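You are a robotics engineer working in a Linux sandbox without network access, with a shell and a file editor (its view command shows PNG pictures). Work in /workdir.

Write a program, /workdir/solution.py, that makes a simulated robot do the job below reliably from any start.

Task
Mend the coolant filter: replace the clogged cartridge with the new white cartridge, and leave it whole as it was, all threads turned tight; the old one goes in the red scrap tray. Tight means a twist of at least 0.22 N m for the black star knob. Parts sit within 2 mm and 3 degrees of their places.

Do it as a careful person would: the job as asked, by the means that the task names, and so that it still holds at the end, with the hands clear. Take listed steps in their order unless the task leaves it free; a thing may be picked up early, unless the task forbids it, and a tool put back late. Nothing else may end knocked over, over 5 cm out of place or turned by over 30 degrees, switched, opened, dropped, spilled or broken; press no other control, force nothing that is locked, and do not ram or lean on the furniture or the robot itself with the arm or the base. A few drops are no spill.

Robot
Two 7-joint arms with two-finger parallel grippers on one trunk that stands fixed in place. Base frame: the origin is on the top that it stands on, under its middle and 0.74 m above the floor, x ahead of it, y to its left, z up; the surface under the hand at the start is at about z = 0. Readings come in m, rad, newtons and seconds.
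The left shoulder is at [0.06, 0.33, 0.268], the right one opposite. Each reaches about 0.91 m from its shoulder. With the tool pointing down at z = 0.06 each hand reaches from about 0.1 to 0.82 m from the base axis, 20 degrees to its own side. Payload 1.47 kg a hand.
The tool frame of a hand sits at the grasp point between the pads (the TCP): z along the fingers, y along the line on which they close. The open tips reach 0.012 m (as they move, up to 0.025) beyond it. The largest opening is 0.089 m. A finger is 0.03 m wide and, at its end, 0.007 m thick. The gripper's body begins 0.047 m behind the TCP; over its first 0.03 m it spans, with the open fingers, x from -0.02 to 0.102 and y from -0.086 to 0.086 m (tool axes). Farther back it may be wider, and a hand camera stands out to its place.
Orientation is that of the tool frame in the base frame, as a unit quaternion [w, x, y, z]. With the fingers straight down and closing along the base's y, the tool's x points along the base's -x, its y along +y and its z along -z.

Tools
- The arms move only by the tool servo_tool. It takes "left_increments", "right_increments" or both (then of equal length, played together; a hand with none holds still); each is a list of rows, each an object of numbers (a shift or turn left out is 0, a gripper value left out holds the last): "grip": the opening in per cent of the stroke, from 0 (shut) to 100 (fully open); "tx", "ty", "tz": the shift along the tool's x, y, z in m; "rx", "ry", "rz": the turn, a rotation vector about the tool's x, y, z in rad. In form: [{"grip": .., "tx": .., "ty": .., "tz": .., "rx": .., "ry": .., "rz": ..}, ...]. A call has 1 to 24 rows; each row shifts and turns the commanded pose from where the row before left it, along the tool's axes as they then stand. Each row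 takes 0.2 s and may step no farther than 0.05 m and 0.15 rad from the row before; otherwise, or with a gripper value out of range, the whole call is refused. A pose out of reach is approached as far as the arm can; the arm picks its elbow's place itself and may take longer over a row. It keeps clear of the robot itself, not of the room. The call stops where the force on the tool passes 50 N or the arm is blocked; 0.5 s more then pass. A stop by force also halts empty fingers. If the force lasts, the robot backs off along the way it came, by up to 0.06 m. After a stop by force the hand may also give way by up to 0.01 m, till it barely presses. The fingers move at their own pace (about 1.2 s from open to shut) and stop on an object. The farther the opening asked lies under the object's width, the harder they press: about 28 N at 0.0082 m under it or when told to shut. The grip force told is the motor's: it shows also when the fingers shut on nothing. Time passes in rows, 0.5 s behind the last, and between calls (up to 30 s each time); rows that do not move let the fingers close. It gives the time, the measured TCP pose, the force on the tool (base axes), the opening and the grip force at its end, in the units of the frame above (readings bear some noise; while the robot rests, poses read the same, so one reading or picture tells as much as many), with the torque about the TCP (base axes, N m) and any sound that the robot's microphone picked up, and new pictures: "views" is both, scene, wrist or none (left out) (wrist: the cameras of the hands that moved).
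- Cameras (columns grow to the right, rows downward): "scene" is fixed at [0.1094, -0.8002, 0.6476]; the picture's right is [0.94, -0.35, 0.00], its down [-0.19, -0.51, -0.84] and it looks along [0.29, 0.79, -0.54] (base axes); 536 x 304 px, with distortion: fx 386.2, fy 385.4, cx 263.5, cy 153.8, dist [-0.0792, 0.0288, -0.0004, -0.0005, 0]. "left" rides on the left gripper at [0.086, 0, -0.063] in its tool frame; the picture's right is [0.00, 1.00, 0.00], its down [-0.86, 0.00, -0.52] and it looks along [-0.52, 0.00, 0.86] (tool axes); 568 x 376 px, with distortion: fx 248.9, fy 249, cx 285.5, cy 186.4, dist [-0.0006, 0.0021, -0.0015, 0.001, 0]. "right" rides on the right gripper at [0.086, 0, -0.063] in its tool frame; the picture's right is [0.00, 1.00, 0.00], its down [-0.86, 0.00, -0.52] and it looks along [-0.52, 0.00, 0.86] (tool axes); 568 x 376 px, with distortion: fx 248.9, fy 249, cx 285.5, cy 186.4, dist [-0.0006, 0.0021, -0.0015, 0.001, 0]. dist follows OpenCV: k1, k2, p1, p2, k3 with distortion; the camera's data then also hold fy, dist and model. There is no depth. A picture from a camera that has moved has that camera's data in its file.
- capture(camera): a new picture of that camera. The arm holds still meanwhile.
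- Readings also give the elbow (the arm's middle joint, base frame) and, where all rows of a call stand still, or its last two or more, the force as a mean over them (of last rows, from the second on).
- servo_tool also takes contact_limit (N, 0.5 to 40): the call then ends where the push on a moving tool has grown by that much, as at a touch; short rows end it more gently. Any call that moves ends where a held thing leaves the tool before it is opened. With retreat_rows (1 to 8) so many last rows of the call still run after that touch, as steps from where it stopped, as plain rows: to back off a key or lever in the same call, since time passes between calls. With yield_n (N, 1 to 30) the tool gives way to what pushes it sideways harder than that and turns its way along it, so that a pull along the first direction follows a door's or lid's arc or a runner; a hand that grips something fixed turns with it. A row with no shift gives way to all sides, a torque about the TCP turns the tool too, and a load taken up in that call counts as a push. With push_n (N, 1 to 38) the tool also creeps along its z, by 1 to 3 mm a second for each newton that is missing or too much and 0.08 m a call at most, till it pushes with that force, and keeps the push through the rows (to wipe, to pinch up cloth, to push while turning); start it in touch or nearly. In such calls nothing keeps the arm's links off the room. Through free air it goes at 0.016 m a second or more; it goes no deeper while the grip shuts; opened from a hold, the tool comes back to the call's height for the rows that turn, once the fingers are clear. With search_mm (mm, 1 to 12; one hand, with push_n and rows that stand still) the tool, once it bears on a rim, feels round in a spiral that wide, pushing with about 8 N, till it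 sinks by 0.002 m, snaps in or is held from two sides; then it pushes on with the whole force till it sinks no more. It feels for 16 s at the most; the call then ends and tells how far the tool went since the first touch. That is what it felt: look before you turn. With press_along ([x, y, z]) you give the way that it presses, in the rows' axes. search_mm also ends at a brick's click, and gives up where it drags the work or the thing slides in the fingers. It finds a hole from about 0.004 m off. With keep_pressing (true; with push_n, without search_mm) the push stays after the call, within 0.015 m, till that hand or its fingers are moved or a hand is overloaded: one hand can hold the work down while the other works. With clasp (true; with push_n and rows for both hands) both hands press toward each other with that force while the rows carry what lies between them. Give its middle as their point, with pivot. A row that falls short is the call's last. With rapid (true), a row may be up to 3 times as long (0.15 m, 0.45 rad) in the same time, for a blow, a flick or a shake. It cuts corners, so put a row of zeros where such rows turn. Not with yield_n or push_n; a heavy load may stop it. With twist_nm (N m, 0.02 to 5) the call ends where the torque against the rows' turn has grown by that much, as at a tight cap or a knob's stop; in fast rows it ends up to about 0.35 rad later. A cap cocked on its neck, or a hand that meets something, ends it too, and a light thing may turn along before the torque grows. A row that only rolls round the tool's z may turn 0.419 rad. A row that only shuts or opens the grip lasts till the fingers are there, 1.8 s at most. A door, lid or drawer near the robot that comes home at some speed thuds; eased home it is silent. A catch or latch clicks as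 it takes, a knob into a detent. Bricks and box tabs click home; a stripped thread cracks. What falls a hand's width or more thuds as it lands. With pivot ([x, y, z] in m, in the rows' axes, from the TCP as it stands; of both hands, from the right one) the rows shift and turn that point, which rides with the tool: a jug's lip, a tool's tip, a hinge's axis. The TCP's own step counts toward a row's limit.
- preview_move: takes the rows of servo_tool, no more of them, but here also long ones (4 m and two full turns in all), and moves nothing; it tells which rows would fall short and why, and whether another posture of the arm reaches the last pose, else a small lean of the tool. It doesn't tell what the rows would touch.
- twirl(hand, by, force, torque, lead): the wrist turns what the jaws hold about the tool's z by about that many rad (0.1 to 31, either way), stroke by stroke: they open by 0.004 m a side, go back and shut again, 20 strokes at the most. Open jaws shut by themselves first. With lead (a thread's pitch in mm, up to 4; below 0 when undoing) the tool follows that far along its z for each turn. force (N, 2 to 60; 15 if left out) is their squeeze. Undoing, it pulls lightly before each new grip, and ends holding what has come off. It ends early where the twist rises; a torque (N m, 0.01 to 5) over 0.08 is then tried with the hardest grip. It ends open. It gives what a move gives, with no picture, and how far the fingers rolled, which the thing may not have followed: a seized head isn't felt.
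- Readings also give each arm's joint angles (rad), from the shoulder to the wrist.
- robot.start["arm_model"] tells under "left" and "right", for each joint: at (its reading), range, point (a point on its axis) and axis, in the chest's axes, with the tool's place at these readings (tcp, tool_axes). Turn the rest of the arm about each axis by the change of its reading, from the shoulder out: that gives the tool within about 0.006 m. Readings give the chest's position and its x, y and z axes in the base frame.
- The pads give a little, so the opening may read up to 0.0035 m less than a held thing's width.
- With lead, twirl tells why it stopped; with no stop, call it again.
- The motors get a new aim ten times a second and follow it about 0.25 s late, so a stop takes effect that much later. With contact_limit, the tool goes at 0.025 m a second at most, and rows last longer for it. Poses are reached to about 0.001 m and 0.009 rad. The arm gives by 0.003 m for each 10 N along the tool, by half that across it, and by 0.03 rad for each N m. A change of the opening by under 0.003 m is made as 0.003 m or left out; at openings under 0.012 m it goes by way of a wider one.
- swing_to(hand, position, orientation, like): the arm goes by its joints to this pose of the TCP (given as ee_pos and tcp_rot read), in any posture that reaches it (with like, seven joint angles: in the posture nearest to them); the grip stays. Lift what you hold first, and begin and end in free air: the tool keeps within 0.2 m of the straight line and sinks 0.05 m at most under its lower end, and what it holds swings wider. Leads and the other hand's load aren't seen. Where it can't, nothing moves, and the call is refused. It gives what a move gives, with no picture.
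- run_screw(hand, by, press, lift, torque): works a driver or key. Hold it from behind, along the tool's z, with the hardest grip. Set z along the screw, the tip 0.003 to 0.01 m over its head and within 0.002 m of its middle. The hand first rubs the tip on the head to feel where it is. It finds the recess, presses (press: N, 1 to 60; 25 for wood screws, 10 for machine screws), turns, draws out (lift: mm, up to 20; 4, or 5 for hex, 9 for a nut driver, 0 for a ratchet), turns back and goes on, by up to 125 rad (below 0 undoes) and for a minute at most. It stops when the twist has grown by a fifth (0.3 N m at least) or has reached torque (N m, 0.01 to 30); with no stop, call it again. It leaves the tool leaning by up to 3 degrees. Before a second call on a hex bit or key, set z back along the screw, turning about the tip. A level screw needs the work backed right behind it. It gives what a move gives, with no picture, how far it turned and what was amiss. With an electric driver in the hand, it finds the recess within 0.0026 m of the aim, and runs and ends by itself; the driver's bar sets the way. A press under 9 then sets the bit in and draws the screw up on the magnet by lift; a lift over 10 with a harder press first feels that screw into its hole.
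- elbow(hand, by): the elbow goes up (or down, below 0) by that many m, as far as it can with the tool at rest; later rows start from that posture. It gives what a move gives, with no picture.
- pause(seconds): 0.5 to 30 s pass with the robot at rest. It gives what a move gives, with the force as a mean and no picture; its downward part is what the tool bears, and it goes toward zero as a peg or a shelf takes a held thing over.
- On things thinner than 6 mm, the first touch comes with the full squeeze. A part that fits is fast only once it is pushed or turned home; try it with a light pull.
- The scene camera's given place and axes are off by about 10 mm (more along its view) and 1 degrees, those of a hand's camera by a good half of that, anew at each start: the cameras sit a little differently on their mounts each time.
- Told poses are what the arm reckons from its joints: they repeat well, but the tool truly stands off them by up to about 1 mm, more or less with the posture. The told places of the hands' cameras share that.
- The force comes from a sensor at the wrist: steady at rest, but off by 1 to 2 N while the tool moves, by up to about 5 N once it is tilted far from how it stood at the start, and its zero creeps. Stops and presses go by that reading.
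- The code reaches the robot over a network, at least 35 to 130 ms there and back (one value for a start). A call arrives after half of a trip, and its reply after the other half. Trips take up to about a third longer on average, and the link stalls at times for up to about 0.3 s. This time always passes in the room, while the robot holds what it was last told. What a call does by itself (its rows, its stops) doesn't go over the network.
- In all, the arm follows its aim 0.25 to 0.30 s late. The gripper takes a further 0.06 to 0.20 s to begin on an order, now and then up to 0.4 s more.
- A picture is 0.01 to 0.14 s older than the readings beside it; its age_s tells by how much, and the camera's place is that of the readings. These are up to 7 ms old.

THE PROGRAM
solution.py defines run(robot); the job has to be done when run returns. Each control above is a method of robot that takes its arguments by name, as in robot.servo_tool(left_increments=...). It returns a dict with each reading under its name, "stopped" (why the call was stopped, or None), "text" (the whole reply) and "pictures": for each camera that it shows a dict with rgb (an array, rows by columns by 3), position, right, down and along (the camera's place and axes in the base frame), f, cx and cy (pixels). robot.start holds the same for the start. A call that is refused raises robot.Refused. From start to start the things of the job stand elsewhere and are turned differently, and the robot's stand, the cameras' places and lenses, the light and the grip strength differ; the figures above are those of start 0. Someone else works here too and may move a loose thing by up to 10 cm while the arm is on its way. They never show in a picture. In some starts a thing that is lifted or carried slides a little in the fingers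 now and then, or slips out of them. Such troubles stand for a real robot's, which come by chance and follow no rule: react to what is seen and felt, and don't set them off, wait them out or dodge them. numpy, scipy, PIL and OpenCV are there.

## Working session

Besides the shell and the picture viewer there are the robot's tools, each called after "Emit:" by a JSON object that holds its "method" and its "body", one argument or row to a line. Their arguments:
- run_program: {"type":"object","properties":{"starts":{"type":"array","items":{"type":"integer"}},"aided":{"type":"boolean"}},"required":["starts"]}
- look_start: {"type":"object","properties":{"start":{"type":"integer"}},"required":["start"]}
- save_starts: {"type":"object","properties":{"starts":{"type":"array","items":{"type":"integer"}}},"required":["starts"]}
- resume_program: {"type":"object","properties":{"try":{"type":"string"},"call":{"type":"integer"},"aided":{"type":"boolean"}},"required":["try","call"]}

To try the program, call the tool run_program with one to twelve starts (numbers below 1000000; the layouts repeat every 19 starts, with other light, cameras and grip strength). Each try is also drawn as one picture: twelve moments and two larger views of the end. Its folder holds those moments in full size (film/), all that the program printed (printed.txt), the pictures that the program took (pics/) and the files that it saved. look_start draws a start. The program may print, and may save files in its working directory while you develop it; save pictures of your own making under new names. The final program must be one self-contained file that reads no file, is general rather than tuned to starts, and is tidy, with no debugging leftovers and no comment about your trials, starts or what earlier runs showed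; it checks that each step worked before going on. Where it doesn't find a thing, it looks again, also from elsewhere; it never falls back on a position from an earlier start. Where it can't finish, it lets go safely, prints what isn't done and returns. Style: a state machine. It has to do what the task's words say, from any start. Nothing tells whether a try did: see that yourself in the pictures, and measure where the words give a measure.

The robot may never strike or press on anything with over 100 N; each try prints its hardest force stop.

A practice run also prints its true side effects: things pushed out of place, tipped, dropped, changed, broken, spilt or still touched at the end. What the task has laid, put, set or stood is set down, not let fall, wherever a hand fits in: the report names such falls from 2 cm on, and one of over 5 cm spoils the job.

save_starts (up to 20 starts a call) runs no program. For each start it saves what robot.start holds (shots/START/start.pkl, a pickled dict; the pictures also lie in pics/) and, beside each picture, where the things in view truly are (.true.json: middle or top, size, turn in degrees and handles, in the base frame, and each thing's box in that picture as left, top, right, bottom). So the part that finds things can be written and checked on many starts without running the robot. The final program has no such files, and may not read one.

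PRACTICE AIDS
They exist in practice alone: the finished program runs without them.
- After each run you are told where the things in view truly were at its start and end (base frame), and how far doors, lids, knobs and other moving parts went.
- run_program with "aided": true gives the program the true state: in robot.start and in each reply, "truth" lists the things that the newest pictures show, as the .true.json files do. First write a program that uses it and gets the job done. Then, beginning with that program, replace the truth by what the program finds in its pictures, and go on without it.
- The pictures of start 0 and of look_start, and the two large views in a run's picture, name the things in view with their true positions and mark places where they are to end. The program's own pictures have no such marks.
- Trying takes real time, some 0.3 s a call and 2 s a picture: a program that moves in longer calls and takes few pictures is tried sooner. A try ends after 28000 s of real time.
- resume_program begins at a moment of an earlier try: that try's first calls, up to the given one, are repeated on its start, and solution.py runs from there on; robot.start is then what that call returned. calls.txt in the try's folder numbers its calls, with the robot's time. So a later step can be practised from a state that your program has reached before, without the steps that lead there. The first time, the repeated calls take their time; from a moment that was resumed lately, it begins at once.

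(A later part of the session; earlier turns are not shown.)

```bash
cd /workdir/dev; cat > e8.py <<'EOF'
import math, pickle
import numpy as np, cv2
from scipy.spatial.transform import Rotation
SH=np.array([0.06,-0.33])
def attitude(yaw,pitch=0.0):
    return Rotation.from_euler('z',yaw).as_matrix()@np.diag([-1.,1,-1])@Rotation.from_euler('y',pitch).as_matrix()
def q2R(q): return Rotation.from_quat([q[1],q[2],q[3],q[0]]).as_matrix()
def R2q(R):
    x,y,z,w=Rotation.from_matrix(R).as_quat(); return [float(w),float(x),float(y),float(z)]
def wrap(a): return (a+math.pi)%(2*math.pi)-math.pi
def az(p): return math.atan2(p[1]-SH[1],p[0]-SH[0])
class Arm:
    def __init__(s,robot,side):
        s.robot,s.side=robot,side; s.note(robot.start,1.0); s.n=0
    def note(s,o,gain):
        s.o=o; p=np.array(o[s.side+'_ee_pos']); R=q2R(o[s.side+'_tcp_rot'])
        if gain>=1: s.p,s.R=p,R
        else:
            s.p=s.p+gain*(p-s.p); s.R=s.R@Rotation.from_rotvec(gain*Rotation.from_matrix(s.R.T@R).as_rotvec()).as_matrix()
        s.at=p; s.w=o[s.side+'_width']; s.q=o[s.side+'_joint angles']
        return o
    def angles(s):
        y=s.R[:,1]; yaw=math.atan2(-y[0],y[1])
        guess=az(s.p)-math.pi-s.q[6]
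        yaw=guess+wrap(yaw-guess)
        z=attitude(yaw).T@s.R[:,2]
        return yaw,math.atan2(z[0],z[2])
    def path(s,p,yaw,pitch,step):
        y0,p0=s.angles(); d=np.asarray(p,float)-s.p
        n=max(1,math.ceil(np.linalg.norm(d)/step),math.ceil(math.hypot(yaw-y0,pitch-p0)/0.13))
        rows=[];R=s.R;poses=[]
        for i in range(1,n+1):
            Rn=attitude(y0+(yaw-y0)*i/n,p0+(pitch-p0)*i/n)
            rows.append(dict(zip(('tx','ty','tz','rx','ry','rz'),map(float,np.r_[R.T@d/n,Rotation.from_matrix(R.T@Rn).as_rotvec()]))))
            R=Rn; poses.append((s.p+d*i/n,Rn))
        return rows,poses
    def move(s,p,yaw=None,pitch=0.0,step=0.04,grip=None,**k):
        if yaw is None: yaw=s.angles()[0]
        rows,poses=s.path(p,yaw,pitch,step)
        if grip is not None: rows[0]['grip']=grip
        for i in range(0,len(rows),24):
            o=s.robot.servo_tool(**{s.side+'_increments':rows[i:i+24]},**k)
            s.p,s.R=poses[min(i+24,len(rows))-1]
            miss=np.linalg.norm(np.array(o[s.side+'_ee_pos'])-s.p)
            s.note(o,1.0 if o['stopped'] or miss>0.003 else 0.25)
            if o['stopped'] or miss>0.003:
                print('   move',np.round(p,4),'at',s.at,'F',o[s.side+'_force'],'w',s.w,(o['stopped'] or o['text'].split('chest axes')[1][40:])[:150].replace('\n',' ') if 'changed by as much' not in str(o['stopped']) else 'touch')
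                return False
        return True
    def grip(s,g):
        s.note(s.robot.servo_tool(**{s.side+'_increments':[dict(grip=g)]}),0.1)
def run(robot):
    L=Arm(robot,'left'); A=Arm(robot,'right'); T={}; log=[]
    def upd(o):
        for t in o['truth']:
            n=t['name']; c=np.array(t.get('centre',t.get('top')))
            T[n]=dict(t,c=c)
    upd(robot.start)
    def snap(tag,part=None):
        o=robot.capture(camera='right'); upd(o)
        pic=o['pictures']['right']; pic=dict(pic); pic['rgb']=cv2.imencode('.png',pic['rgb'])[1]
        log.append(dict(tag=tag,pic=pic,truth=o['truth'],state={k:v for k,v in A.o.items() if k not in('pictures','text','truth')}))
        if part:
            t=T[part]; print('%-22s t %.0f'%(tag,A.o['t']),t['centre'],'yaw',t['yaw'],'tilt',t['tilt'],'in tool',(A.R.T@(t['c']-A.at)*1000).round(1),'w',A.w,'' if part in [x['name'] for x in o['truth']] else 'UNSEEN')
    K,H,Y,O,N='black star knob','blue filter housing','yellow retainer','clogged cartridge','white cartridge'
    HT={K:.023,H:.089,Y:.021,O:.064,N:.064}; GZ={K:.031,H:.078,Y:.0365,O:.066,N:.066}; OP={K:62,H:95,Y:50,O:75,N:75}; W={K:.035,H:.056,Y:.022,O:.042,N:.041}
    SEAT={K:.131,H:.042,Y:.101,O:.042,N:.042}
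    class Lost(Exception): pass
    def held(n):
        if A.w<W[n]-0.006:
            snap('lost',n); A.move([A.p[0],A.p[1],0.3],grip=100); snap('lost2',n); robot.capture(camera='scene'); raise Lost(n)
    def nat(p): return min(0.0,az(p)-0.7)
    def over(p,z,yaw,grip=None,pitch=0.0):
        if A.p[2]<0.235: A.move([A.p[0],A.p[1],0.24],pitch=A.angles()[1])
        A.move([p[0],p[1],max(0.24,z)],yaw,pitch,grip=grip)
        if z<0.24: A.move([p[0],p[1],z],yaw,pitch)
    def pick(n,yaw=None,pitch=0.0):
        for i in range(4):
            c=T[n]['c'].copy(); foot=c[2]-HT[n]/2; y=nat(c) if yaw is None else yaw
            over(c,foot+GZ[n]+0.05,y,OP[n],pitch); snap('hover '+n,n)
            if np.linalg.norm(T[n]['c']-c)>0.002: print('MOVED',c,T[n]['c']); continue
            A.move([c[0],c[1],foot+GZ[n]],y,pitch,step=0.015); snap('around '+n,n)
            if np.linalg.norm(T[n]['c']-c)>0.002: print('MOVED LATE',c,T[n]['c']); continue
            A.grip(0); snap('gripped '+n,n); held(n); return
    def lift(n,z,pitch=0.0):
        A.move([A.p[0],A.p[1],z],step=0.02,pitch=pitch); snap('lifted '+n,n); held(n)
    def park(n,p,z0=0.0,pitch=0.0):
        over(p,z0+GZ[n]+0.015,nat(p),pitch=pitch); snap('low '+n,n); held(n)
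        A.move([p[0],p[1],z0+GZ[n]-0.01],step=0.003,contact_limit=3,pitch=pitch); A.grip(OP[n])
        A.move([p[0],p[1],z0+GZ[n]+0.06],pitch=pitch); snap('parked '+n,n)
    def fit(n):
        z=0.147+GZ[n]
        A.move([A.p[0],A.p[1],max(z+0.02,0.21)],step=0.03); held(n)
        A.move([rod[0],rod[1],max(z+0.02,0.21)],0.0); A.move([rod[0],rod[1],z+0.005],step=0.02); snap('above '+n,n); held(n)
        off=T[n]['c']-A.at; off[2]=0
        if np.linalg.norm(off)<0.0012: off*=0
        A.move(np.array([rod[0],rod[1],SEAT[n]+GZ[n]-0.01])-off*1,step=0.004,contact_limit=4) if not off.any() else (A.move(A.p-off),A.move([A.p[0],A.p[1],SEAT[n]+GZ[n]-0.01],step=0.004,contact_limit=4))
        snap('down '+n,n)
        if n!=K:
            A.grip(OP[n]); A.move([rod[0],rod[1],0.19]); snap('fitted '+n,n)
    def twirl(**k):
        o=robot.twirl(hand='right',**k); A.note(o,1.0); print('   twirl',o['t'],A.at,o['fingers rolled'],o['strokes'],o['stopped'],A.q); return o
    try:
        L.move([0.3,0.55,0.40],L.angles()[0]+wrap(1.3-L.angles()[0]))
        o=robot.swing_to(hand='right',position=[0.27,-0.1,0.38],orientation=R2q(attitude(0)),like=[0.85,-0.5,0,2.0,0,1.5,-2.3]); A.note(o,1.0)
        for yaw in (0,-1.57,-3.14):
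            A.move([0.27,-0.1,0.38],yaw,0.35); snap('survey')
        A.move([0.27,-0.1,0.38],-4.3,0.0); snap('survey')
        rod=T[K]['c'][:2].copy()
        for yaw,z in ((-3.14,0.27),(-3.14,0.19),(-1.57,0.19),(0,0.19),(0,0.27)):
            A.move([rod[0],rod[1],z],yaw); snap('calib')
        lf=T['leaflet']; a=math.radians(lf['yaw']); u=np.array([math.cos(a),math.sin(a)])
        obs=[(rod,0.085),(T[N]['c'][:2],0.04),(T['scrap']['c'][:2],0.1)]+[(lf['c'][:2]+u*t,0.11) for t in np.linspace(-.2,.2,9)]
        spots=[]
        for i in range(3):
            best=max(((x,y) for x in np.arange(0.24,0.5,0.01) for y in np.arange(-0.56,0.1,0.01)),key=lambda p:min(0.11,min(np.linalg.norm(p-c)-r for c,r in obs))-0.05*np.linalg.norm(p-rod)-(1 if np.linalg.norm(p-SH)<0.23 else 0))
            spots.append(np.array(best)); obs.append((spots[-1],0.02))
        print('spots',np.round(spots,2).tolist())
        pick(K,0.0)
        for i in range(6):
            if twirl(by=-31,lead=-1.25)['stopped']: break
        snap('off '+K,K); lift(K,0.21); park(K,spots[0])
        pick(H,0.0); lift(H,0.245); park(H,spots[2])
        pick(Y,0.0); lift(Y,0.21); park(Y,spots[1])
        pick(O,0.0); lift(O,0.235)
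        tr=T['scrap']['c'].copy(); over(tr,0.2,0.0); snap('tray '+O,O); held(O)
        if np.linalg.norm(tr-T['scrap']['c'])>0.002: print('TRAY MOVED',tr,T['scrap']['c'])
        tr=T['scrap']['c'].copy(); park(O,tr,0.004)
        c=T[N]['c']; r=np.linalg.norm(c[:2]-SH)
        if r<0.18:
            pick(N,az(c)-math.pi,-0.26); lift(N,0.24,-0.26); park(N,rod+[0.11,0.0],pitch=-0.26); pick(N)
        elif np.hypot(*c[:2])<0.17:
            yaw=math.atan2(c[1],c[0])-math.pi
            if yaw<-4: yaw+=2*math.pi
            pick(N,yaw); d=c/np.hypot(*c[:2]); A.move(A.p+[0,0,0.005]); A.move(A.p+[0.02*d[0],0.02*d[1],0],step=0.01); lift(N,0.24); A.move([rod[0],rod[1],0.24])
        else: pick(N)
        fit(N); pick(Y); fit(Y); pick(H); fit(H); pick(K); fit(K)
        for i in range(6):
            if twirl(by=31,lead=1.25,torque=0.3)['stopped']: break
        A.move([rod[0],rod[1],0.2]); A.move([rod[0],rod[1],0.2],0.0); snap('end',K); A.move([rod[0],rod[1],0.3])
    except Lost as e: print('LOST',e)
    finally: pickle.dump(log,open('log.pkl','wb'))
    print('done')
EOF
cp e8.py ../solution.py
```

```text
(no output)
```

Emit:
{"method": "run_program", "body": {
  "starts": [0,1,3,4,5,6],
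  "aided": true
}}

```text
start 0: the program ran to its end; ended at 578 s after 189 calls; force stops 1, the hardest at 50 N; side effects: none; picture: runs/009_start0/film.png
truly, at the start (base frame, m): white cartridge middle [0.13, -0.182, 0.032], turned -103.0 degrees; blue filter housing middle [0.21, -0.05, 0.087], turned -90.0 degrees; black star knob middle [0.21, -0.05, 0.143], turned -90.0 degrees; scrap top [0.309, 0.129, 0.004], turned -104.0 degrees; red scrap tray middle [0.309, 0.129, 0.018], turned -104.0 degrees; leaflet middle [0.578, -0.14, 0.133], turned -86.0 degrees
truly, at the end (base frame, m): blue filter housing middle [0.211, -0.05, 0.087], turned -90.0 degrees; black star knob middle [0.21, -0.05, 0.142], turned -58.0 degrees; clogged cartridge middle [0.309, 0.129, 0.036], turned -90.0 degrees; scrap top [0.309, 0.129, 0.004], turned -104.0 degrees; red scrap tray middle [0.309, 0.129, 0.018], turned -104.0 degrees; leaflet middle [0.578, -0.14, 0.133], turned -86.0 degrees
36, 0.011] yaw -138.0 tilt 0 in tool [ 0.2 -0.4 76.2] w 0.0449 
around yellow retainer t 343 [0.291, -0.36, 0.011] yaw -138.0 tilt 0 in tool [ 0.4 -0.7 26.1] w 0.0449 
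gripped yellow retainer t 344 [0.292, -0.359, 0.011] yaw -138.0 tilt 0 in tool [ 0.5  0.6 26.3] w 0.0221 
above yellow retainer  t 351 [0.209, -0.049, 0.161] yaw -90.0 tilt 0 in tool [ 1.4  0.  26.5] w 0.0221 
   move [ 0.2116 -0.0498  0.1275] at [ 0.2116 -0.0494  0.1385] F [-0.2, -0.1, 0.8] w 0.0221 touch
down yellow retainer   t 356 [0.21, -0.049, 0.112] yaw -90.0 tilt 0 in tool [ 1.8  0.4 26.5] w 0.0221 
fitted yellow retainer t 358 [0.211, -0.049, 0.112] yaw -90.0 tilt 0 in tool [-0.5  1.1 78.7] w 0.0439 
hover blue filter housing t 362 [0.369, -0.139, 0.045] yaw -98.0 tilt 0 in tool [-0.1  0.2 83. ] w 0.084 
around blue filter housing t 364 [0.369, -0.139, 0.045] yaw -98.0 tilt 0 in tool [-0.7  0.2 33.3] w 0.084 
gripped blue filter housing t 366 [0.369, -0.139, 0.045] yaw -98.0 tilt 0 in tool [ 0.2  0.3 33.2] w 0.0559 
above blue filter housing t 370 [0.21, -0.05, 0.197] yaw -90.0 tilt 0 in tool [-0.1  0.2 32.9] w 0.0559 
   move [ 0.21 -0.05  0.11] at [ 0.2105 -0.05    0.1202] F [0.1, -0.1, -1.6] w 0.0559 touch
down blue filter housing t 378 [0.211, -0.05, 0.087] yaw -90.0 tilt 0 in tool [-0.5  0.1 33.2] w 0.0559 
fitted blue filter housing t 380 [0.211, -0.05, 0.087] yaw -90.0 tilt 0 in tool [ -0.9   0.  103. ] w 0.0845 
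hover black star knob  t 384 [0.289, -0.23, 0.012] yaw -107.0 tilt 0 in tool [-0.9 -0.1 69.1] w 0.0557 
around black star knob t 386 [0.289, -0.23, 0.012] yaw -107.0 tilt 0 in tool [-0.3 -0.2 18.4] w 0.0557 
gripped black star knob t 387 [0.289, -0.229, 0.012] yaw -107.0 tilt 0 in tool [ 0.1  0.6 18.7] w 0.0348 
above black star knob  t 392 [0.211, -0.05, 0.163] yaw -91.0 tilt 0 in tool [-0.6 -0.2 19.9] w 0.0348 
   move [ 0.21  -0.05   0.152] at [ 0.2101 -0.0501  0.1697] F [0.5, 0.5, -2.2] w 0.0348 touch
down black star knob   t 393 [0.21, -0.05, 0.15] yaw -90.0 tilt 0 in tool [ 0.1  0.1 19.7] w 0.0348 
   twirl 460.7 [ 0.2106 -0.0494  0.1681] 21.118 7 None [0.143, -0.702, 0.873, 2.621, 0.597, 1.093, 2.868]
   twirl 524.0 [ 0.2102 -0.0497  0.1648] 15.882 6 None [0.066, -0.778, 0.946, 2.625, 0.677, 1.127, 2.986]
   twirl 570.9 [ 0.2099 -0.0502  0.1637] 6.528 5 the twist at the wrist rose to the torque asked for [0.593, -0.506, 0.482, 2.662, 0.269, 0.944, 0.602]
end                    t 577 [0.21, -0.05, 0.142] yaw -58.0 tilt 0 in tool [ 0.3  0.3 58.6] w 0.0523 
done

start 1: the program ran to its end; ended at 566 s after 186 calls; force stops 0; side effects: none; picture: runs/009_start1/film.png
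truly, at the start (base frame, m): white cartridge middle [0.084, 0.04, 0.032], turned -68.0 degrees; blue filter housing middle [0.21, 0.0, 0.087], turned -90.0 degrees; black star knob middle [0.21, 0.0, 0.143], turned -90.0 degrees; scrap top [0.294, 0.18, 0.004], turned -75.0 degrees; leaflet middle [0.514, -0.098, 0.133], turned -95.0 degrees; red scrap tray middle [0.294, 0.18, 0.018], turned -75.0 degrees
truly, at the end (base frame, m): blue filter housing middle [0.21, 0.001, 0.087], turned -91.0 degrees; black star knob middle [0.21, 0.0, 0.142], turned -104.0 degrees; clogged cartridge middle [0.293, 0.18, 0.036], turned -90.0 degrees; scrap top [0.294, 0.18, 0.004], turned -75.0 degrees; red scrap tray middle [0.294, 0.18, 0.018], turned -75.0 degrees; leaflet middle [0.514, -0.098, 0.133], turned -95.0 degrees
0.0, 0.161] yaw -90.0 tilt 0 in tool [ 1.7 -0.1 27.1] w 0.0221 
   move [2.120e-01 2.000e-04 1.275e-01] at [2.123e-01 2.000e-04 1.758e-01] F [0.0, -0.8, 0.1] w 0.0221 touch
down yellow retainer   t 348 [0.211, 0.0, 0.149] yaw -90.0 tilt 0 in tool [ 1.3 -0.2 26.8] w 0.0221 
fitted yellow retainer t 350 [0.21, 0.0, 0.112] yaw -91.0 tilt 0 in tool [-0.   0.6 78. ] w 0.044 
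hover blue filter housing t 356 [0.241, -0.5, 0.045] yaw -173.0 tilt 0 in tool [ 0.4 -0.5 84.1] w 0.084 
around blue filter housing t 358 [0.241, -0.5, 0.045] yaw -173.0 tilt 0 in tool [-0.1 -0.4 34.3] w 0.084 
gripped blue filter housing t 361 [0.242, -0.5, 0.045] yaw -173.0 tilt 0 in tool [ 0.2  0.5 34.5] w 0.056 
above blue filter housing t 368 [0.209, -0.001, 0.195] yaw -90.0 tilt 0 in tool [ 0.6  0.1 35. ] w 0.056 
   move [0.21 0.   0.11] at [ 2.101e-01 -1.000e-04  1.255e-01] F [0.2, -0.4, -1.6] w 0.056 touch
down blue filter housing t 376 [0.209, 0.0, 0.091] yaw -90.0 tilt 0 in tool [ 1.2  0.2 34.5] w 0.056 
fitted blue filter housing t 379 [0.21, 0.001, 0.087] yaw -91.0 tilt 0 in tool [ -0.5   1.8 103.1] w 0.0845 
hover black star knob  t 383 [0.224, -0.237, 0.012] yaw -97.0 tilt 0 in tool [ 31.7 -51.   69.7] w 0.0557 
MOVED [ 0.26  -0.189  0.012] [ 0.224 -0.237  0.012]
hover black star knob  t 387 [0.223, -0.239, 0.012] yaw -97.0 tilt 0 in tool [-0.7 -1.9 69.2] w 0.0557 
MOVED [ 0.224 -0.237  0.012] [ 0.223 -0.239  0.012]
hover black star knob  t 391 [0.223, -0.239, 0.012] yaw -97.0 tilt 0 in tool [-0.3 -0.3 70.1] w 0.0557 
around black star knob t 394 [0.223, -0.239, 0.012] yaw -97.0 tilt 0 in tool [ 0.1  0.2 19.6] w 0.0557 
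gripped black star knob t 395 [0.222, -0.239, 0.012] yaw -97.0 tilt 0 in tool [ 1.2 -0.1 19.8] w 0.0347 
above black star knob  t 402 [0.208, 0.001, 0.163] yaw -85.0 tilt 0 in tool [ 1.6  0.6 19.7] w 0.0347 
   move [ 0.2114 -0.0004  0.152 ] at [ 0.2111 -0.0005  0.1699] F [0.1, -0.4, 0.7] w 0.0347 touch
down black star knob   t 404 [0.21, 0.0, 0.15] yaw -85.0 tilt 0 in tool [ 1.1  0.5 19.9] w 0.0347 
   twirl 470.9 [ 0.2104 -0.0008  0.1659] 20.42 7 None [0.361, -0.374, 0.752, 2.501, 0.311, 0.955, 2.471]
   twirl 535.5 [ 0.2099 -0.0005  0.1621] 16.581 6 None [-0.079, -0.654, 1.129, 2.475, 0.668, 1.1, 3.058]
   twirl 559.1 [ 0.2098 -0.0005  0.1618] 0.716 2 the twist at the wrist rose to the torque asked for [0.517, -0.326, 0.611, 2.515, 0.232, 0.918, 0.258]
end                    t 564 [0.21, 0.0, 0.142] yaw -104.0 tilt 0 in tool [-0.2  0.  57.8] w 0.0512 
done

start 3: the program ran to its end; ended at 334 s after 150 calls; force stops 1, the hardest at 50 N; side effects: none; picture: runs/009_start3/film.png
truly, at the start (base frame, m): white cartridge middle [0.152, -0.206, 0.032], turned -123.0 degrees; blue filter housing middle [0.26, -0.05, 0.087], turned -90.0 degrees; black star knob middle [0.26, -0.05, 0.143], turned -90.0 degrees; scrap top [0.158, 0.122, 0.004], turned -111.0 degrees; leaflet middle [0.605, -0.063, 0.133], turned -111.0 degrees; red scrap tray middle [0.158, 0.122, 0.018], turned -111.0 degrees
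truly, at the end (base frame, m): white cartridge middle [0.26, -0.05, 0.074], turned 0.0 degrees; yellow retainer middle [0.415, 0.171, 0.011], turned -77.0 degrees; blue filter housing middle [0.291, -0.369, 0.045], turned -139.0 degrees; black star knob middle [0.311, -0.241, 0.012], turned -103.0 degrees; clogged cartridge middle [0.158, 0.123, 0.036], turned -95.0 degrees; scrap top [0.158, 0.122, 0.004], turned -111.0 degrees; leaflet middle [0.605, -0.063, 0.133], turned -111.0 degrees; red scrap tray middle [0.158, 0.122, 0.018], turned -111.0 degrees
w 4 (right hand): the force on the tool passed its limit at 50 N (the readings are from after the stop); the commanded pose is now the me
low white cartridge    t 297 [0.371, -0.05, 0.066] yaw 3.0 tilt 0 in tool [ 7.5  0.3 32.6] w 0.0412 
   move [ 0.37  -0.05   0.056] at [ 0.3708 -0.0492  0.0991] F [-0.4, 0.0, -0.6] w 0.0412 touch
parked white cartridge t 300 [0.374, -0.039, 0.032] yaw 0.0 tilt 0 in tool [20.2 11.4 91.9] w 0.0663 
hover white cartridge  t 304 [0.374, -0.039, 0.032] yaw 0.0 tilt 0 in tool [-0.5  0.5 83.8] w 0.0663 
around white cartridge t 306 [0.374, -0.039, 0.032] yaw 0.0 tilt 0 in tool [-0.5  0.3 33.7] w 0.0663 
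gripped white cartridge t 308 [0.374, -0.039, 0.032] yaw 0.0 tilt 0 in tool [-0.5  0.4 34. ] w 0.0409 
above white cartridge  t 311 [0.26, -0.05, 0.184] yaw 0.0 tilt 0 in tool [ 0.  -0.2 33.9] w 0.0409 
   move [ 0.26  -0.05   0.098] at [ 0.2598 -0.0503  0.1078] F [-0.3, -0.8, 0.6] w 0.0409 touch
down white cartridge   t 318 [0.26, -0.05, 0.074] yaw 0.0 tilt 0 in tool [-0.1  0.4 33.8] w 0.0409 
fitted white cartridge t 321 [0.26, -0.05, 0.074] yaw 0.0 tilt 0 in tool [1.00e-01 1.00e-01 1.16e+02] w 0.0673 
hover yellow retainer  t 325 [0.4, 0.09, 0.011] yaw -77.0 tilt 0 in tool [ 0.4  0.2 75.3] w 0.0441 
around yellow retainer t 326 [0.415, 0.171, 0.011] yaw -77.0 tilt 0 in tool [-14.5  81.   25.7] w 0.0441 
MOVED LATE [0.4   0.09  0.011] [0.415 0.171 0.011]
   move [0.415 0.171 0.24 ] at [0.4046 0.1126 0.2395] F [-0.7, -0.3, -0.2] w 0.0441 0, 0.0, 1.0]] stops so far: 1, the hardest at 50 N
   move [0.415 0.171 0.087] at [0.4059 0.1146 0.2296] F [-0.4, -0.8, 0.0] w 0.0441 0, 0.0, 1.0]] stops so far: 1, the hardest at 50 N
hover yellow retainer  t 330 [0.415, 0.171, 0.011] yaw -77.0 tilt 0 in tool [ -9.5  56.  218.7] w 0.0441 
   move [0.415 0.171 0.037] at [0.4063 0.1152 0.2249] F [-0.4, -0.4, -0.1] w 0.0441 0, 0.0, 1.0]] stops so far: 1, the hardest at 50 N
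around yellow retainer t 331 [0.415, 0.171, 0.011] yaw -77.0 tilt 0 in tool [ -8.7  55.  214.1] w 0.0441 
gripped yellow retainer t 332 [0.415, 0.171, 0.011] yaw -77.0 tilt 0 in tool [ -8.7  55.  214. ] w 0.0 
lost                   t 332 [0.415, 0.171, 0.011] yaw -77.0 tilt 0 in tool [ -8.7  55.  214. ] w 0.0 
   move [0.4063 0.1152 0.3   ] at [0.408  0.1144 0.2353] F [-0.6, -0.5, -0.2] w 0.0735 0, 0.0, 1.0]] stops so far: 1, the hardest at 50 N
lost2                  t 334 [0.415, 0.171, 0.011] yaw -77.0 tilt 0 in tool [ -5.7  54.9 224.8] w 0.0735 
LOST yellow retainer
done

start 4: the program ran to its end; ended at 588 s after 193 calls; force stops 0; side effects: none; picture: runs/009_start4/film.png
truly, at the start (base frame, m): white cartridge middle [0.22, -0.274, 0.032], turned -176.0 degrees; blue filter housing middle [0.26, -0.15, 0.087], turned -90.0 degrees; black star knob middle [0.26, -0.15, 0.143], turned -90.0 degrees; scrap top [0.306, 0.047, 0.004], turned -122.0 degrees; leaflet middle [0.549, -0.055, 0.133], turned -97.0 degrees; red scrap tray middle [0.306, 0.047, 0.018], turned -122.0 degrees
truly, at the end (base frame, m): blue filter housing middle [0.26, -0.15, 0.087], turned -90.0 degrees; black star knob middle [0.26, -0.15, 0.142], turned -111.0 degrees; clogged cartridge middle [0.305, 0.048, 0.036], turned -90.0 degrees; scrap top [0.306, 0.047, 0.004], turned -122.0 degrees; red scrap tray middle [0.306, 0.047, 0.018], turned -122.0 degrees; leaflet middle [0.549, -0.055, 0.133], turned -97.0 degrees
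t 366 [0.239, -0.48, 0.011] yaw -170.0 tilt 0 in tool [-0.4  0.4 76.5] w 0.0448 
around yellow retainer t 368 [0.239, -0.48, 0.011] yaw -170.0 tilt 0 in tool [-0.2  0.8 26. ] w 0.0448 
gripped yellow retainer t 370 [0.239, -0.48, 0.011] yaw -170.0 tilt 0 in tool [ 0.1  0.1 26.2] w 0.022 
above yellow retainer  t 376 [0.259, -0.15, 0.161] yaw -90.0 tilt 0 in tool [ 0.6  0.4 26.9] w 0.022 
   move [ 0.26   -0.15    0.1275] at [ 0.26   -0.1498  0.138 ] F [-0.2, -0.3, 1.3] w 0.022 touch
down yellow retainer   t 380 [0.26, -0.15, 0.112] yaw -90.0 tilt 0 in tool [ 0.1 -0.3 26. ] w 0.022 
fitted yellow retainer t 383 [0.26, -0.15, 0.112] yaw -90.0 tilt 0 in tool [-0.5  0.3 77.7] w 0.0441 
hover blue filter housing t 389 [0.441, -0.46, 0.045] yaw -149.0 tilt 0 in tool [ 0.3 -0.7 85. ] w 0.084 
around blue filter housing t 391 [0.441, -0.46, 0.045] yaw -149.0 tilt 0 in tool [ 0.2 -0.9 33.8] w 0.084 
gripped blue filter housing t 393 [0.442, -0.459, 0.045] yaw -149.0 tilt 0 in tool [ 0.9  0.6 34.1] w 0.056 
above blue filter housing t 399 [0.26, -0.15, 0.195] yaw -90.0 tilt 0 in tool [ 0.5  0.3 34.6] w 0.056 
   move [ 0.26 -0.15  0.11] at [ 0.2606 -0.15    0.1212] F [0.2, 0.1, -1.2] w 0.056 touch
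down blue filter housing t 406 [0.26, -0.15, 0.087] yaw -89.0 tilt 0 in tool [ 0.7  0.  34.2] w 0.056 
fitted blue filter housing t 409 [0.26, -0.15, 0.087] yaw -90.0 tilt 0 in tool [ -0.2   0.4 102.7] w 0.0844 
hover black star knob  t 414 [0.331, -0.38, 0.012] yaw -141.0 tilt 0 in tool [-1.1  0.1 68.8] w 0.0557 
around black star knob t 415 [0.331, -0.38, 0.012] yaw -141.0 tilt 0 in tool [-0.3  0.5 18.9] w 0.0557 
gripped black star knob t 417 [0.33, -0.38, 0.012] yaw -141.0 tilt 0 in tool [ 0.4 -0.4 19.3] w 0.0348 
above black star knob  t 422 [0.26, -0.15, 0.163] yaw -90.0 tilt 1 in tool [-0.   0.1 20.2] w 0.0348 
   move [ 0.26  -0.15   0.152] at [ 0.2606 -0.1499  0.1698] F [0.2, 0.4, 0.7] w 0.0348 touch
down black star knob   t 424 [0.26, -0.15, 0.15] yaw -90.0 tilt 0 in tool [ 0.6  0.  19.8] w 0.0348 
   twirl 492.0 [ 0.2602 -0.1501  0.1654] 21.118 7 None [-0.014, -0.834, 0.702, 2.763, 0.559, 1.152, 2.519]
   twirl 556.6 [ 0.2606 -0.1499  0.1615] 16.232 6 None [-0.147, -0.932, 0.82, 2.759, 0.682, 1.213, 2.946]
   twirl 579.7 [ 0.2603 -0.15    0.1616] 0.524 2 the twist at the wrist rose to the torque asked for [0.557, -0.656, 0.171, 2.803, 0.131, 0.993, 0.005]
end                    t 586 [0.26, -0.15, 0.142] yaw -111.0 tilt 0 in tool [ 0.2 -0.2 57.8] w 0.0511 
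done

start 5: the program ran to its end; ended at 550 s after 173 calls; force stops 0; side effects: none; picture: runs/009_start5/film.png
truly, at the start (base frame, m): white cartridge middle [0.282, -0.161, 0.032], turned -173.0 degrees; blue filter housing middle [0.21, -0.15, 0.087], turned -90.0 degrees; black star knob middle [0.21, -0.15, 0.143], turned -90.0 degrees; scrap top [0.173, 0.123, 0.004], turned -124.0 degrees; leaflet middle [0.482, -0.186, 0.133], turned -71.0 degrees
truly, at the end (base frame, m): white cartridge middle [0.21, -0.15, 0.074], turned -171.0 degrees; blue filter housing middle [0.211, -0.15, 0.087], turned -90.0 degrees; black star knob middle [0.21, -0.15, 0.142], turned -110.0 degrees; clogged cartridge middle [0.173, 0.123, 0.036], turned -90.0 degrees; scrap top [0.173, 0.123, 0.004], turned -124.0 degrees; leaflet middle [0.482, -0.186, 0.133], turned -71.0 degrees; red scrap tray middle [0.173, 0.123, 0.018], turned -124.0 degrees
t 329 [0.25, -0.46, 0.011] yaw -165.0 tilt 0 in tool [-0.2  1.  76.1] w 0.0447 
around yellow retainer t 331 [0.25, -0.46, 0.011] yaw -165.0 tilt 0 in tool [ 0.8  0.9 25.9] w 0.0447 
gripped yellow retainer t 332 [0.249, -0.46, 0.011] yaw -165.0 tilt 1 in tool [ 0.9 -0.1 26.1] w 0.022 
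above yellow retainer  t 339 [0.209, -0.15, 0.161] yaw -90.0 tilt 1 in tool [ 0.5  0.1 26.5] w 0.022 
   move [ 0.21   -0.15    0.1275] at [ 0.2101 -0.1504  0.1379] F [-0.2, 0.0, 0.8] w 0.022 touch
down yellow retainer   t 342 [0.21, -0.15, 0.112] yaw -90.0 tilt 0 in tool [ 0.2  0.5 25.9] w 0.022 
fitted yellow retainer t 345 [0.21, -0.15, 0.112] yaw -90.0 tilt 0 in tool [-1.   0.5 78.5] w 0.0441 
hover blue filter housing t 351 [0.371, -0.51, 0.045] yaw -160.0 tilt 0 in tool [-1.9 -0.1 83.3] w 0.0841 
around blue filter housing t 353 [0.371, -0.51, 0.045] yaw -160.0 tilt 0 in tool [ 0.3 -0.3 33. ] w 0.0841 
gripped blue filter housing t 355 [0.371, -0.51, 0.045] yaw -160.0 tilt 0 in tool [ 0.3 -0.3 33. ] w 0.056 
above blue filter housing t 361 [0.21, -0.15, 0.197] yaw -90.0 tilt 0 in tool [ 0.6 -0.  33.7] w 0.056 
   move [ 0.21 -0.15  0.11] at [ 0.2106 -0.1496  0.1202] F [-1.1, 0.0, 2.1] w 0.056 touch
down blue filter housing t 368 [0.211, -0.15, 0.087] yaw -90.0 tilt 0 in tool [-0.3 -0.5 33.2] w 0.056 
fitted blue filter housing t 370 [0.211, -0.15, 0.087] yaw -90.0 tilt 0 in tool [ -1.2   0.2 102.7] w 0.0844 
hover black star knob  t 377 [0.291, -0.33, 0.012] yaw -130.0 tilt 0 in tool [ 0.7  0.6 69.8] w 0.0557 
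around black star knob t 378 [0.291, -0.33, 0.012] yaw -130.0 tilt 0 in tool [ 0.3  0.5 19.1] w 0.0557 
gripped black star knob t 380 [0.291, -0.331, 0.012] yaw -130.0 tilt 0 in tool [-0.4 -0.4 19.3] w 0.0348 
above black star knob  t 384 [0.21, -0.15, 0.163] yaw -89.0 tilt 0 in tool [ 0.5  0.2 20.5] w 0.0348 
   move [ 0.21  -0.15   0.152] at [ 0.21   -0.15    0.1699] F [-0.6, 0.4, 0.8] w 0.0348 touch
down black star knob   t 386 [0.21, -0.15, 0.15] yaw -89.0 tilt 0 in tool [-0.1 -0.  19.9] w 0.0348 
   twirl 453.6 [ 0.2101 -0.1502  0.1654] 21.118 7 None [0.075, -1.093, 0.73, 2.847, 0.667, 1.318, 2.541]
   twirl 518.9 [ 0.2098 -0.1496  0.1625] 16.406 6 None [-0.161, -1.318, 0.892, 2.819, 0.855, 1.52, 3.063]
   twirl 541.2 [ 0.2098 -0.1498  0.162 ] 0.349 2 the twist at the wrist rose to the torque asked for [0.391, -0.909, 0.476, 2.88, 0.412, 1.148, 0.838]
end                    t 549 [0.21, -0.15, 0.142] yaw -110.0 tilt 0 in tool [-0.1  0.3 57.9] w 0.0516 
done

start 6: the program ran to its end; ended at 537 s after 179 calls; force stops 0; side effects: none; picture: runs/009_start6/film.png
truly, at the start (base frame, m): white cartridge middle [0.327, -0.203, 0.032], turned 91.0 degrees; blue filter housing middle [0.26, -0.05, 0.087], turned -90.0 degrees; black star knob middle [0.26, -0.05, 0.143], turned -90.0 degrees; scrap top [0.216, 0.19, 0.004], turned -53.0 degrees; leaflet middle [0.56, 0.078, 0.133], turned -109.0 degrees; red scrap tray middle [0.216, 0.19, 0.018], turned -53.0 degrees
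truly, at the end (base frame, m): white cartridge middle [0.26, -0.05, 0.074], turned 110.0 degrees; blue filter housing middle [0.259, -0.05, 0.087], turned -89.0 degrees; black star knob middle [0.26, -0.05, 0.142], turned -111.0 degrees; clogged cartridge middle [0.216, 0.19, 0.036], turned -90.0 degrees; scrap top [0.216, 0.19, 0.004], turned -53.0 degrees; red scrap tray middle [0.216, 0.19, 0.018], turned -53.0 degrees; leaflet middle [0.56, 0.078, 0.133], turned -109.0 degrees
.329, 0.011] yaw -130.0 tilt 0 in tool [-0.4  0.6 76.4] w 0.0447 
around yellow retainer t 324 [0.42, -0.329, 0.011] yaw -130.0 tilt 0 in tool [-0.1  0.3 26.2] w 0.0447 
gripped yellow retainer t 325 [0.42, -0.329, 0.011] yaw -130.0 tilt 0 in tool [-0.4  0.1 26.4] w 0.022 
above yellow retainer  t 330 [0.26, -0.051, 0.162] yaw -90.0 tilt 0 in tool [-0.3 -0.5 26.3] w 0.022 
   move [ 0.26   -0.05    0.1275] at [ 0.2591 -0.0503  0.1382] F [0.6, -0.1, -0.2] w 0.022 touch
down yellow retainer   t 334 [0.259, -0.05, 0.112] yaw -90.0 tilt 0 in tool [ 0.   0.3 26.2] w 0.022 
fitted yellow retainer t 336 [0.259, -0.05, 0.112] yaw -90.0 tilt 0 in tool [ 1.5  0.1 77.9] w 0.0441 
hover blue filter housing t 343 [0.36, -0.46, 0.045] yaw -153.0 tilt 0 in tool [ 1.2 -0.5 84.1] w 0.0841 
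around blue filter housing t 344 [0.36, -0.46, 0.045] yaw -153.0 tilt 0 in tool [ 0.  -1.1 34. ] w 0.0841 
gripped blue filter housing t 346 [0.361, -0.459, 0.045] yaw -153.0 tilt 0 in tool [ 1.7  0.1 34.3] w 0.056 
above blue filter housing t 352 [0.258, -0.051, 0.196] yaw -90.0 tilt 0 in tool [ 1.1 -0.  34.6] w 0.056 
   move [ 0.26 -0.05  0.11] at [ 0.2605 -0.0507  0.1218] F [1.3, 0.5, -2.3] w 0.056 touch
down blue filter housing t 359 [0.259, -0.05, 0.087] yaw -90.0 tilt 0 in tool [ 1.6  0.6 34.8] w 0.056 
fitted blue filter housing t 362 [0.259, -0.05, 0.087] yaw -89.0 tilt 0 in tool [3.000e-01 1.000e-01 1.032e+02] w 0.0844 
hover black star knob  t 366 [0.29, -0.35, 0.012] yaw -135.0 tilt 0 in tool [-0.1 -0.3 69.4] w 0.0557 
around black star knob t 368 [0.29, -0.35, 0.012] yaw -135.0 tilt 0 in tool [ 0.6 -0.  19.8] w 0.0557 
gripped black star knob t 369 [0.29, -0.35, 0.012] yaw -135.0 tilt 0 in tool [ 0.6 -0.2 20. ] w 0.0348 
above black star knob  t 374 [0.26, -0.05, 0.162] yaw -90.0 tilt 0 in tool [ 0.7  0.1 20. ] w 0.0348 
   move [ 0.26  -0.05   0.152] at [ 0.2606 -0.0496  0.1704] F [-0.1, -0.1, 0.5] w 0.0348 touch
down black star knob   t 376 [0.26, -0.05, 0.15] yaw -90.0 tilt 0 in tool [ 0.6 -0.4 20.4] w 0.0348 
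   twirl 442.3 [ 0.2604 -0.0491  0.1671] 20.595 7 None [0.237, -0.442, 0.684, 2.559, 0.339, 0.963, 2.431]
   twirl 506.1 [ 0.26   -0.05    0.1654] 16.406 6 None [-0.01, -0.562, 0.913, 2.552, 0.517, 1.021, 2.991]
   twirl 530.0 [ 0.26   -0.0501  0.1654] 0.698 2 the twist at the wrist rose to the torque asked for [0.55, -0.375, 0.389, 2.58, 0.178, 0.915, 0.213]
end                    t 535 [0.26, -0.05, 0.142] yaw -111.0 tilt 0 in tool [ 0.2 -0.3 57.8] w 0.0525 
done
```

```bash
cd /workdir/runs; for s in 0 3; do echo == $s; grep -B4 -A3 "passed its limit" 009_start$s/printed.txt | cut -c1-200; done; grep -h -E "MOVED|twirl" 009_start[034]/printed.txt | cut -c1-150 | head -12; python3 - <<'EOF'
import pickle,numpy as np
np.set_printoptions(precision=2,suppress=True,linewidth=200)
for s in (0,3):
    L=pickle.load(open(f'/workdir/runs/009_start{s}/log.pkl','rb'))
    for r in L:
        if 'white' in r['tag'] or 'lost' in r['tag']: print(s,r['tag'],r['state']['right_ee_pos'],r['state']['right_joint angles'],r['state']['right_elbow'])
EOF
```

```text
== 0
hover white cartridge  t 300 [0.13, -0.182, 0.032] yaw -103.0 tilt 0 in tool [23.2 -1.4 82.1] w 0.0672 
around white cartridge t 301 [0.13, -0.182, 0.032] yaw -103.0 tilt 0 in tool [ 9.3 -0.8 34.2] w 0.0672 
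gripped white cartridge t 304 [0.13, -0.183, 0.032] yaw -103.0 tilt 0 in tool [ 8.4 -0.3 34.5] w 0.042 
lifted white cartridge t 306 [0.13, -0.183, 0.205] yaw -103.0 tilt 0 in tool [ 9.  -0.  34.4] w 0.042 
   move [ 0.32  -0.05   0.081] at [ 0.3204 -0.0502  0.0998] F [0.4, -0.3, -0.1] w 0.042 stopped in row 4 (right hand): the force on the tool passed its limit at 50 N (the readings are from after the s
low white cartridge    t 312 [0.32, -0.05, 0.064] yaw 12.0 tilt 1 in tool [ 9.3  0.4 34.6] w 0.042 
   move [ 0.32  -0.05   0.056] at [ 0.32   -0.0499  0.1001] F [-0.2, -0.9, 1.6] w 0.042 touch
parked white cartridge t 315 [0.32, -0.05, 0.032] yaw 12.0 tilt 0 in tool [24.7  0.2 90.7] w 0.0667 
== 3
hover white cartridge  t 286 [0.152, -0.206, 0.032] yaw -123.0 tilt 0 in tool [21.8 -0.3 80.9] w 0.0669 
around white cartridge t 287 [0.152, -0.206, 0.032] yaw -123.0 tilt 0 in tool [ 9.  -0.2 32.4] w 0.0669 
gripped white cartridge t 289 [0.152, -0.206, 0.032] yaw -123.0 tilt 0 in tool [ 8.8 -0.2 32.6] w 0.0412 
lifted white cartridge t 291 [0.152, -0.206, 0.206] yaw -123.0 tilt 0 in tool [ 9.4 -0.  32.5] w 0.0412 
   move [ 0.37  -0.05   0.081] at [ 0.3702 -0.05    0.0994] F [-0.4, 0.5, -0.4] w 0.0412 stopped in row 4 (right hand): the force on the tool passed its limit at 50 N (the readings are from after the 
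low white cartridge    t 297 [0.371, -0.05, 0.066] yaw 3.0 tilt 0 in tool [ 7.5  0.3 32.6] w 0.0412 
   move [ 0.37  -0.05   0.056] at [ 0.3708 -0.0492  0.0991] F [-0.4, 0.0, -0.6] w 0.0412 touch
parked white cartridge t 300 [0.374, -0.039, 0.032] yaw 0.0 tilt 0 in tool [20.2 11.4 91.9] w 0.0663 
   twirl 98.4 [ 0.2101 -0.0503  0.1645] -14.137 6 None [2.114, -0.77, -0.955, 2.613, -0.679, 1.148, -3.068]
   twirl 160.7 [ 0.2102 -0.0501  0.1671] -12.566 5 None [2.115, -0.778, -0.953, 2.608, -0.679, 1.157, -3.068]
   twirl 221.1 [ 0.2102 -0.05    0.1748] -12.566 5 it has come off its thread and is still held [2.192, -0.876, -0.988, 2.588, -0.747, 1.241, -3.004]
   twirl 460.7 [ 0.2106 -0.0494  0.1681] 21.118 7 None [0.143, -0.702, 0.873, 2.621, 0.597, 1.093, 2.868]
   twirl 524.0 [ 0.2102 -0.0497  0.1648] 15.882 6 None [0.066, -0.778, 0.946, 2.625, 0.677, 1.127, 2.986]
   twirl 570.9 [ 0.2099 -0.0502  0.1637] 6.528 5 the twist at the wrist rose to the torque asked for [0.593, -0.506, 0.482, 2.662, 0.269, 0.944, 0.602
   twirl 105.7 [ 0.2591 -0.0506  0.1662] -16.232 6 None [0.904, -0.349, 0.047, 2.576, 0.021, 0.916, -2.728]
   twirl 180.8 [ 0.2589 -0.0508  0.1698] -15.708 6 None [0.96, -0.36, -0.003, 2.576, -0.012, 0.923, -2.7]
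   twirl 213.7 [ 0.2593 -0.0501  0.1762] -7.156 3 it has come off its thread and is still held [2.114, -0.757, -1.038, 2.513, -0.702, 1.18, -3.002]
MOVED LATE [0.4   0.09  0.011] [0.415 0.171 0.011]
   twirl 102.2 [ 0.2598 -0.1498  0.1645] -13.963 5 None [1.827, -1.157, -0.951, 2.73, -0.862, 1.412, -3.061]
   twirl 164.6 [ 0.26   -0.1499  0.167 ] -12.566 5 None [1.85, -1.187, -0.96, 2.717, -0.867, 1.443, -3.06]
0 hover white cartridge [0.1308, -0.1836, 0.1173] [1.56, -0.848, -0.48, 2.962, -0.328, 1.265, 0.29] [0.0821, -0.5189, 0.4971]
0 around white cartridge [0.1306, -0.1825, 0.0674] [1.548, -0.675, -0.539, 3.042, -0.377, 1.014, 0.279] [0.084, -0.4791, 0.5251]
0 gripped white cartridge [0.1306, -0.1824, 0.0675] [1.548, -0.679, -0.538, 3.042, -0.377, 1.014, 0.279] [0.0829, -0.4789, 0.524]
0 lifted white cartridge [0.1301, -0.1829, 0.2406] [1.588, -0.965, -0.333, 2.667, -0.195, 1.669, 0.305] [0.081, -0.5422, 0.4759]
0 low white cartridge [0.3204, -0.0502, 0.0998] [2.281, -0.693, -1.365, 2.574, -1.176, 0.983, -1.395] [0.2161, -0.432, 0.5]
0 parked white cartridge [0.3204, -0.0503, 0.126] [2.203, -0.719, -1.246, 2.571, -1.131, 1.038, -1.422] [0.207, -0.446, 0.4999]
0 hover white cartridge [0.3199, -0.0498, 0.116] [2.311, -0.82, -1.403, 2.445, -0.939, 1.112, -1.613] [0.2389, -0.4488, 0.4739]
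0 around white cartridge [0.3202, -0.05, 0.0657] [2.412, -0.801, -1.595, 2.473, -1.045, 0.981, -1.567] [0.2518, -0.4321, 0.471]
0 gripped white cartridge [0.3203, -0.0503, 0.0657] [2.41, -0.801, -1.595, 2.473, -1.047, 0.981, -1.567] [0.2518, -0.4321, 0.471]
0 above white cartridge [0.2101, -0.0499, 0.218] [2.169, -0.887, -0.883, 2.506, -0.661, 1.347, -1.457] [0.2102, -0.4769, 0.479]
0 down white cartridge [0.2104, -0.05, 0.1075] [2.231, -0.75, -1.178, 2.683, -0.848, 1.0, -1.415] [0.212, -0.446, 0.496]
0 fitted white cartridge [0.2102, -0.0502, 0.1908] [2.166, -0.869, -0.941, 2.562, -0.696, 1.269, -1.459] [0.2089, -0.4749, 0.4809]
3 hover white cartridge [0.1522, -0.2064, 0.1158] [1.384, -0.916, -0.508, 2.99, -0.36, 1.299, 0.326] [0.047, -0.5358, 0.4831]
3 around white cartridge [0.152, -0.2064, 0.0656] [1.367, -0.74, -0.579, 3.072, -0.428, 1.045, 0.311] [0.0549, -0.4979, 0.5139]
3 gripped white cartridge [0.1521, -0.2062, 0.0658] [1.365, -0.744, -0.578, 3.074, -0.428, 1.045, 0.311] [0.0541, -0.4982, 0.513]
3 lifted white cartridge [0.1516, -0.2066, 0.2398] [1.438, -1.021, -0.356, 2.684, -0.213, 1.698, 0.351] [0.0481, -0.5551, 0.4632]
3 low white cartridge [0.3702, -0.05, 0.0994] [2.33, -0.637, -1.501, 2.471, -1.155, 0.92, -1.508] [0.2161, -0.418, 0.5061]
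3 parked white cartridge [0.3696, -0.0504, 0.126] [2.236, -0.644, -1.37, 2.473, -1.11, 0.965, -1.534] [0.2038, -0.4299, 0.5088]
3 hover white cartridge [0.3734, -0.0395, 0.1158] [2.416, -0.75, -1.555, 2.297, -0.894, 1.073, -1.74] [0.244, -0.4232, 0.4831]
3 around white cartridge [0.3734, -0.0393, 0.0657] [2.52, -0.773, -1.728, 2.321, -1.0, 0.967, -1.691] [0.2611, -0.4109, 0.472]
3 gripped white cartridge [0.3734, -0.0394, 0.066] [2.519, -0.773, -1.726, 2.321, -1.0, 0.967, -1.691] [0.2611, -0.4109, 0.472]
3 above white cartridge [0.26, -0.0498, 0.2179] [2.129, -0.817, -0.967, 2.429, -0.67, 1.323, -1.6] [0.1991, -0.471, 0.49]
3 down white cartridge [0.2598, -0.0503, 0.1078] [2.224, -0.702, -1.272, 2.597, -0.838, 0.984, -1.555] [0.2081, -0.44, 0.502]
3 fitted white cartridge [0.2602, -0.0503, 0.19] [2.131, -0.81, -1.026, 2.485, -0.709, 1.241, -1.595] [0.2009, -0.47, 0.4899]
3 lost [0.4063, 0.1152, 0.2248] [3.061, -0.997, -1.566, 1.569, -0.993, 1.574, -1.641] [0.309, -0.2969, 0.4279]
3 lost2 [0.408, 0.1144, 0.2353] [3.058, -0.984, -1.555, 1.557, -0.986, 1.585, -1.649] [0.3071, -0.2979, 0.431]
```

```bash
cd /workdir/dev; python3 - <<'EOF'
s=open('e8.py').read()
s=s.replace("import math, pickle","import math, pickle, builtins\nLOG=open('full.txt','w')\ndef print(*a): builtins.print(*a,file=LOG,flush=True)")
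s=s.replace("""        A.move([p[0],p[1],max(0.24,z)],yaw,pitch,grip=grip)
""","""        A.move([p[0],p[1],max(0.24,z)],yaw,pitch,grip=grip)
        tidy()
""")
s=s.replace("    def nat(p):","""    def tidy():
        if abs(A.q[2])>0.45:
            q=A.q; t=A.o['t']; o=robot.elbow(hand='right',by=0.1); A.note(o,0.5); print('   elbow',round(o['t']-t,1),q,A.q,(A.at-A.p).round(4),o['stopped'])
    def nat(p):""")
s=s.replace("park(N,rod+[0.11,0.0],pitch=-0.26)","park(N,np.array([0.33,-0.3]) if min(np.linalg.norm(q-[0.33,-0.3]) for q in spots)>0.15 else rod+[0.19,0.0],pitch=-0.26)")
s=s.replace("if r<0.18:","if r<0.158:")
s=s.replace("        else: pick(N)","        elif r<0.2: pick(N,az(c)-2.6)\n        else: pick(N)")
s=s.replace("A.move([rod[0],rod[1],max(z+0.02,0.21)],0.0);","A.move([rod[0],rod[1],max(z+0.02,0.21)],0.0); tidy();")
open('e9.py','w').write(s)
EOF
cp e9.py ../solution.py
```

```text
(no output)
```

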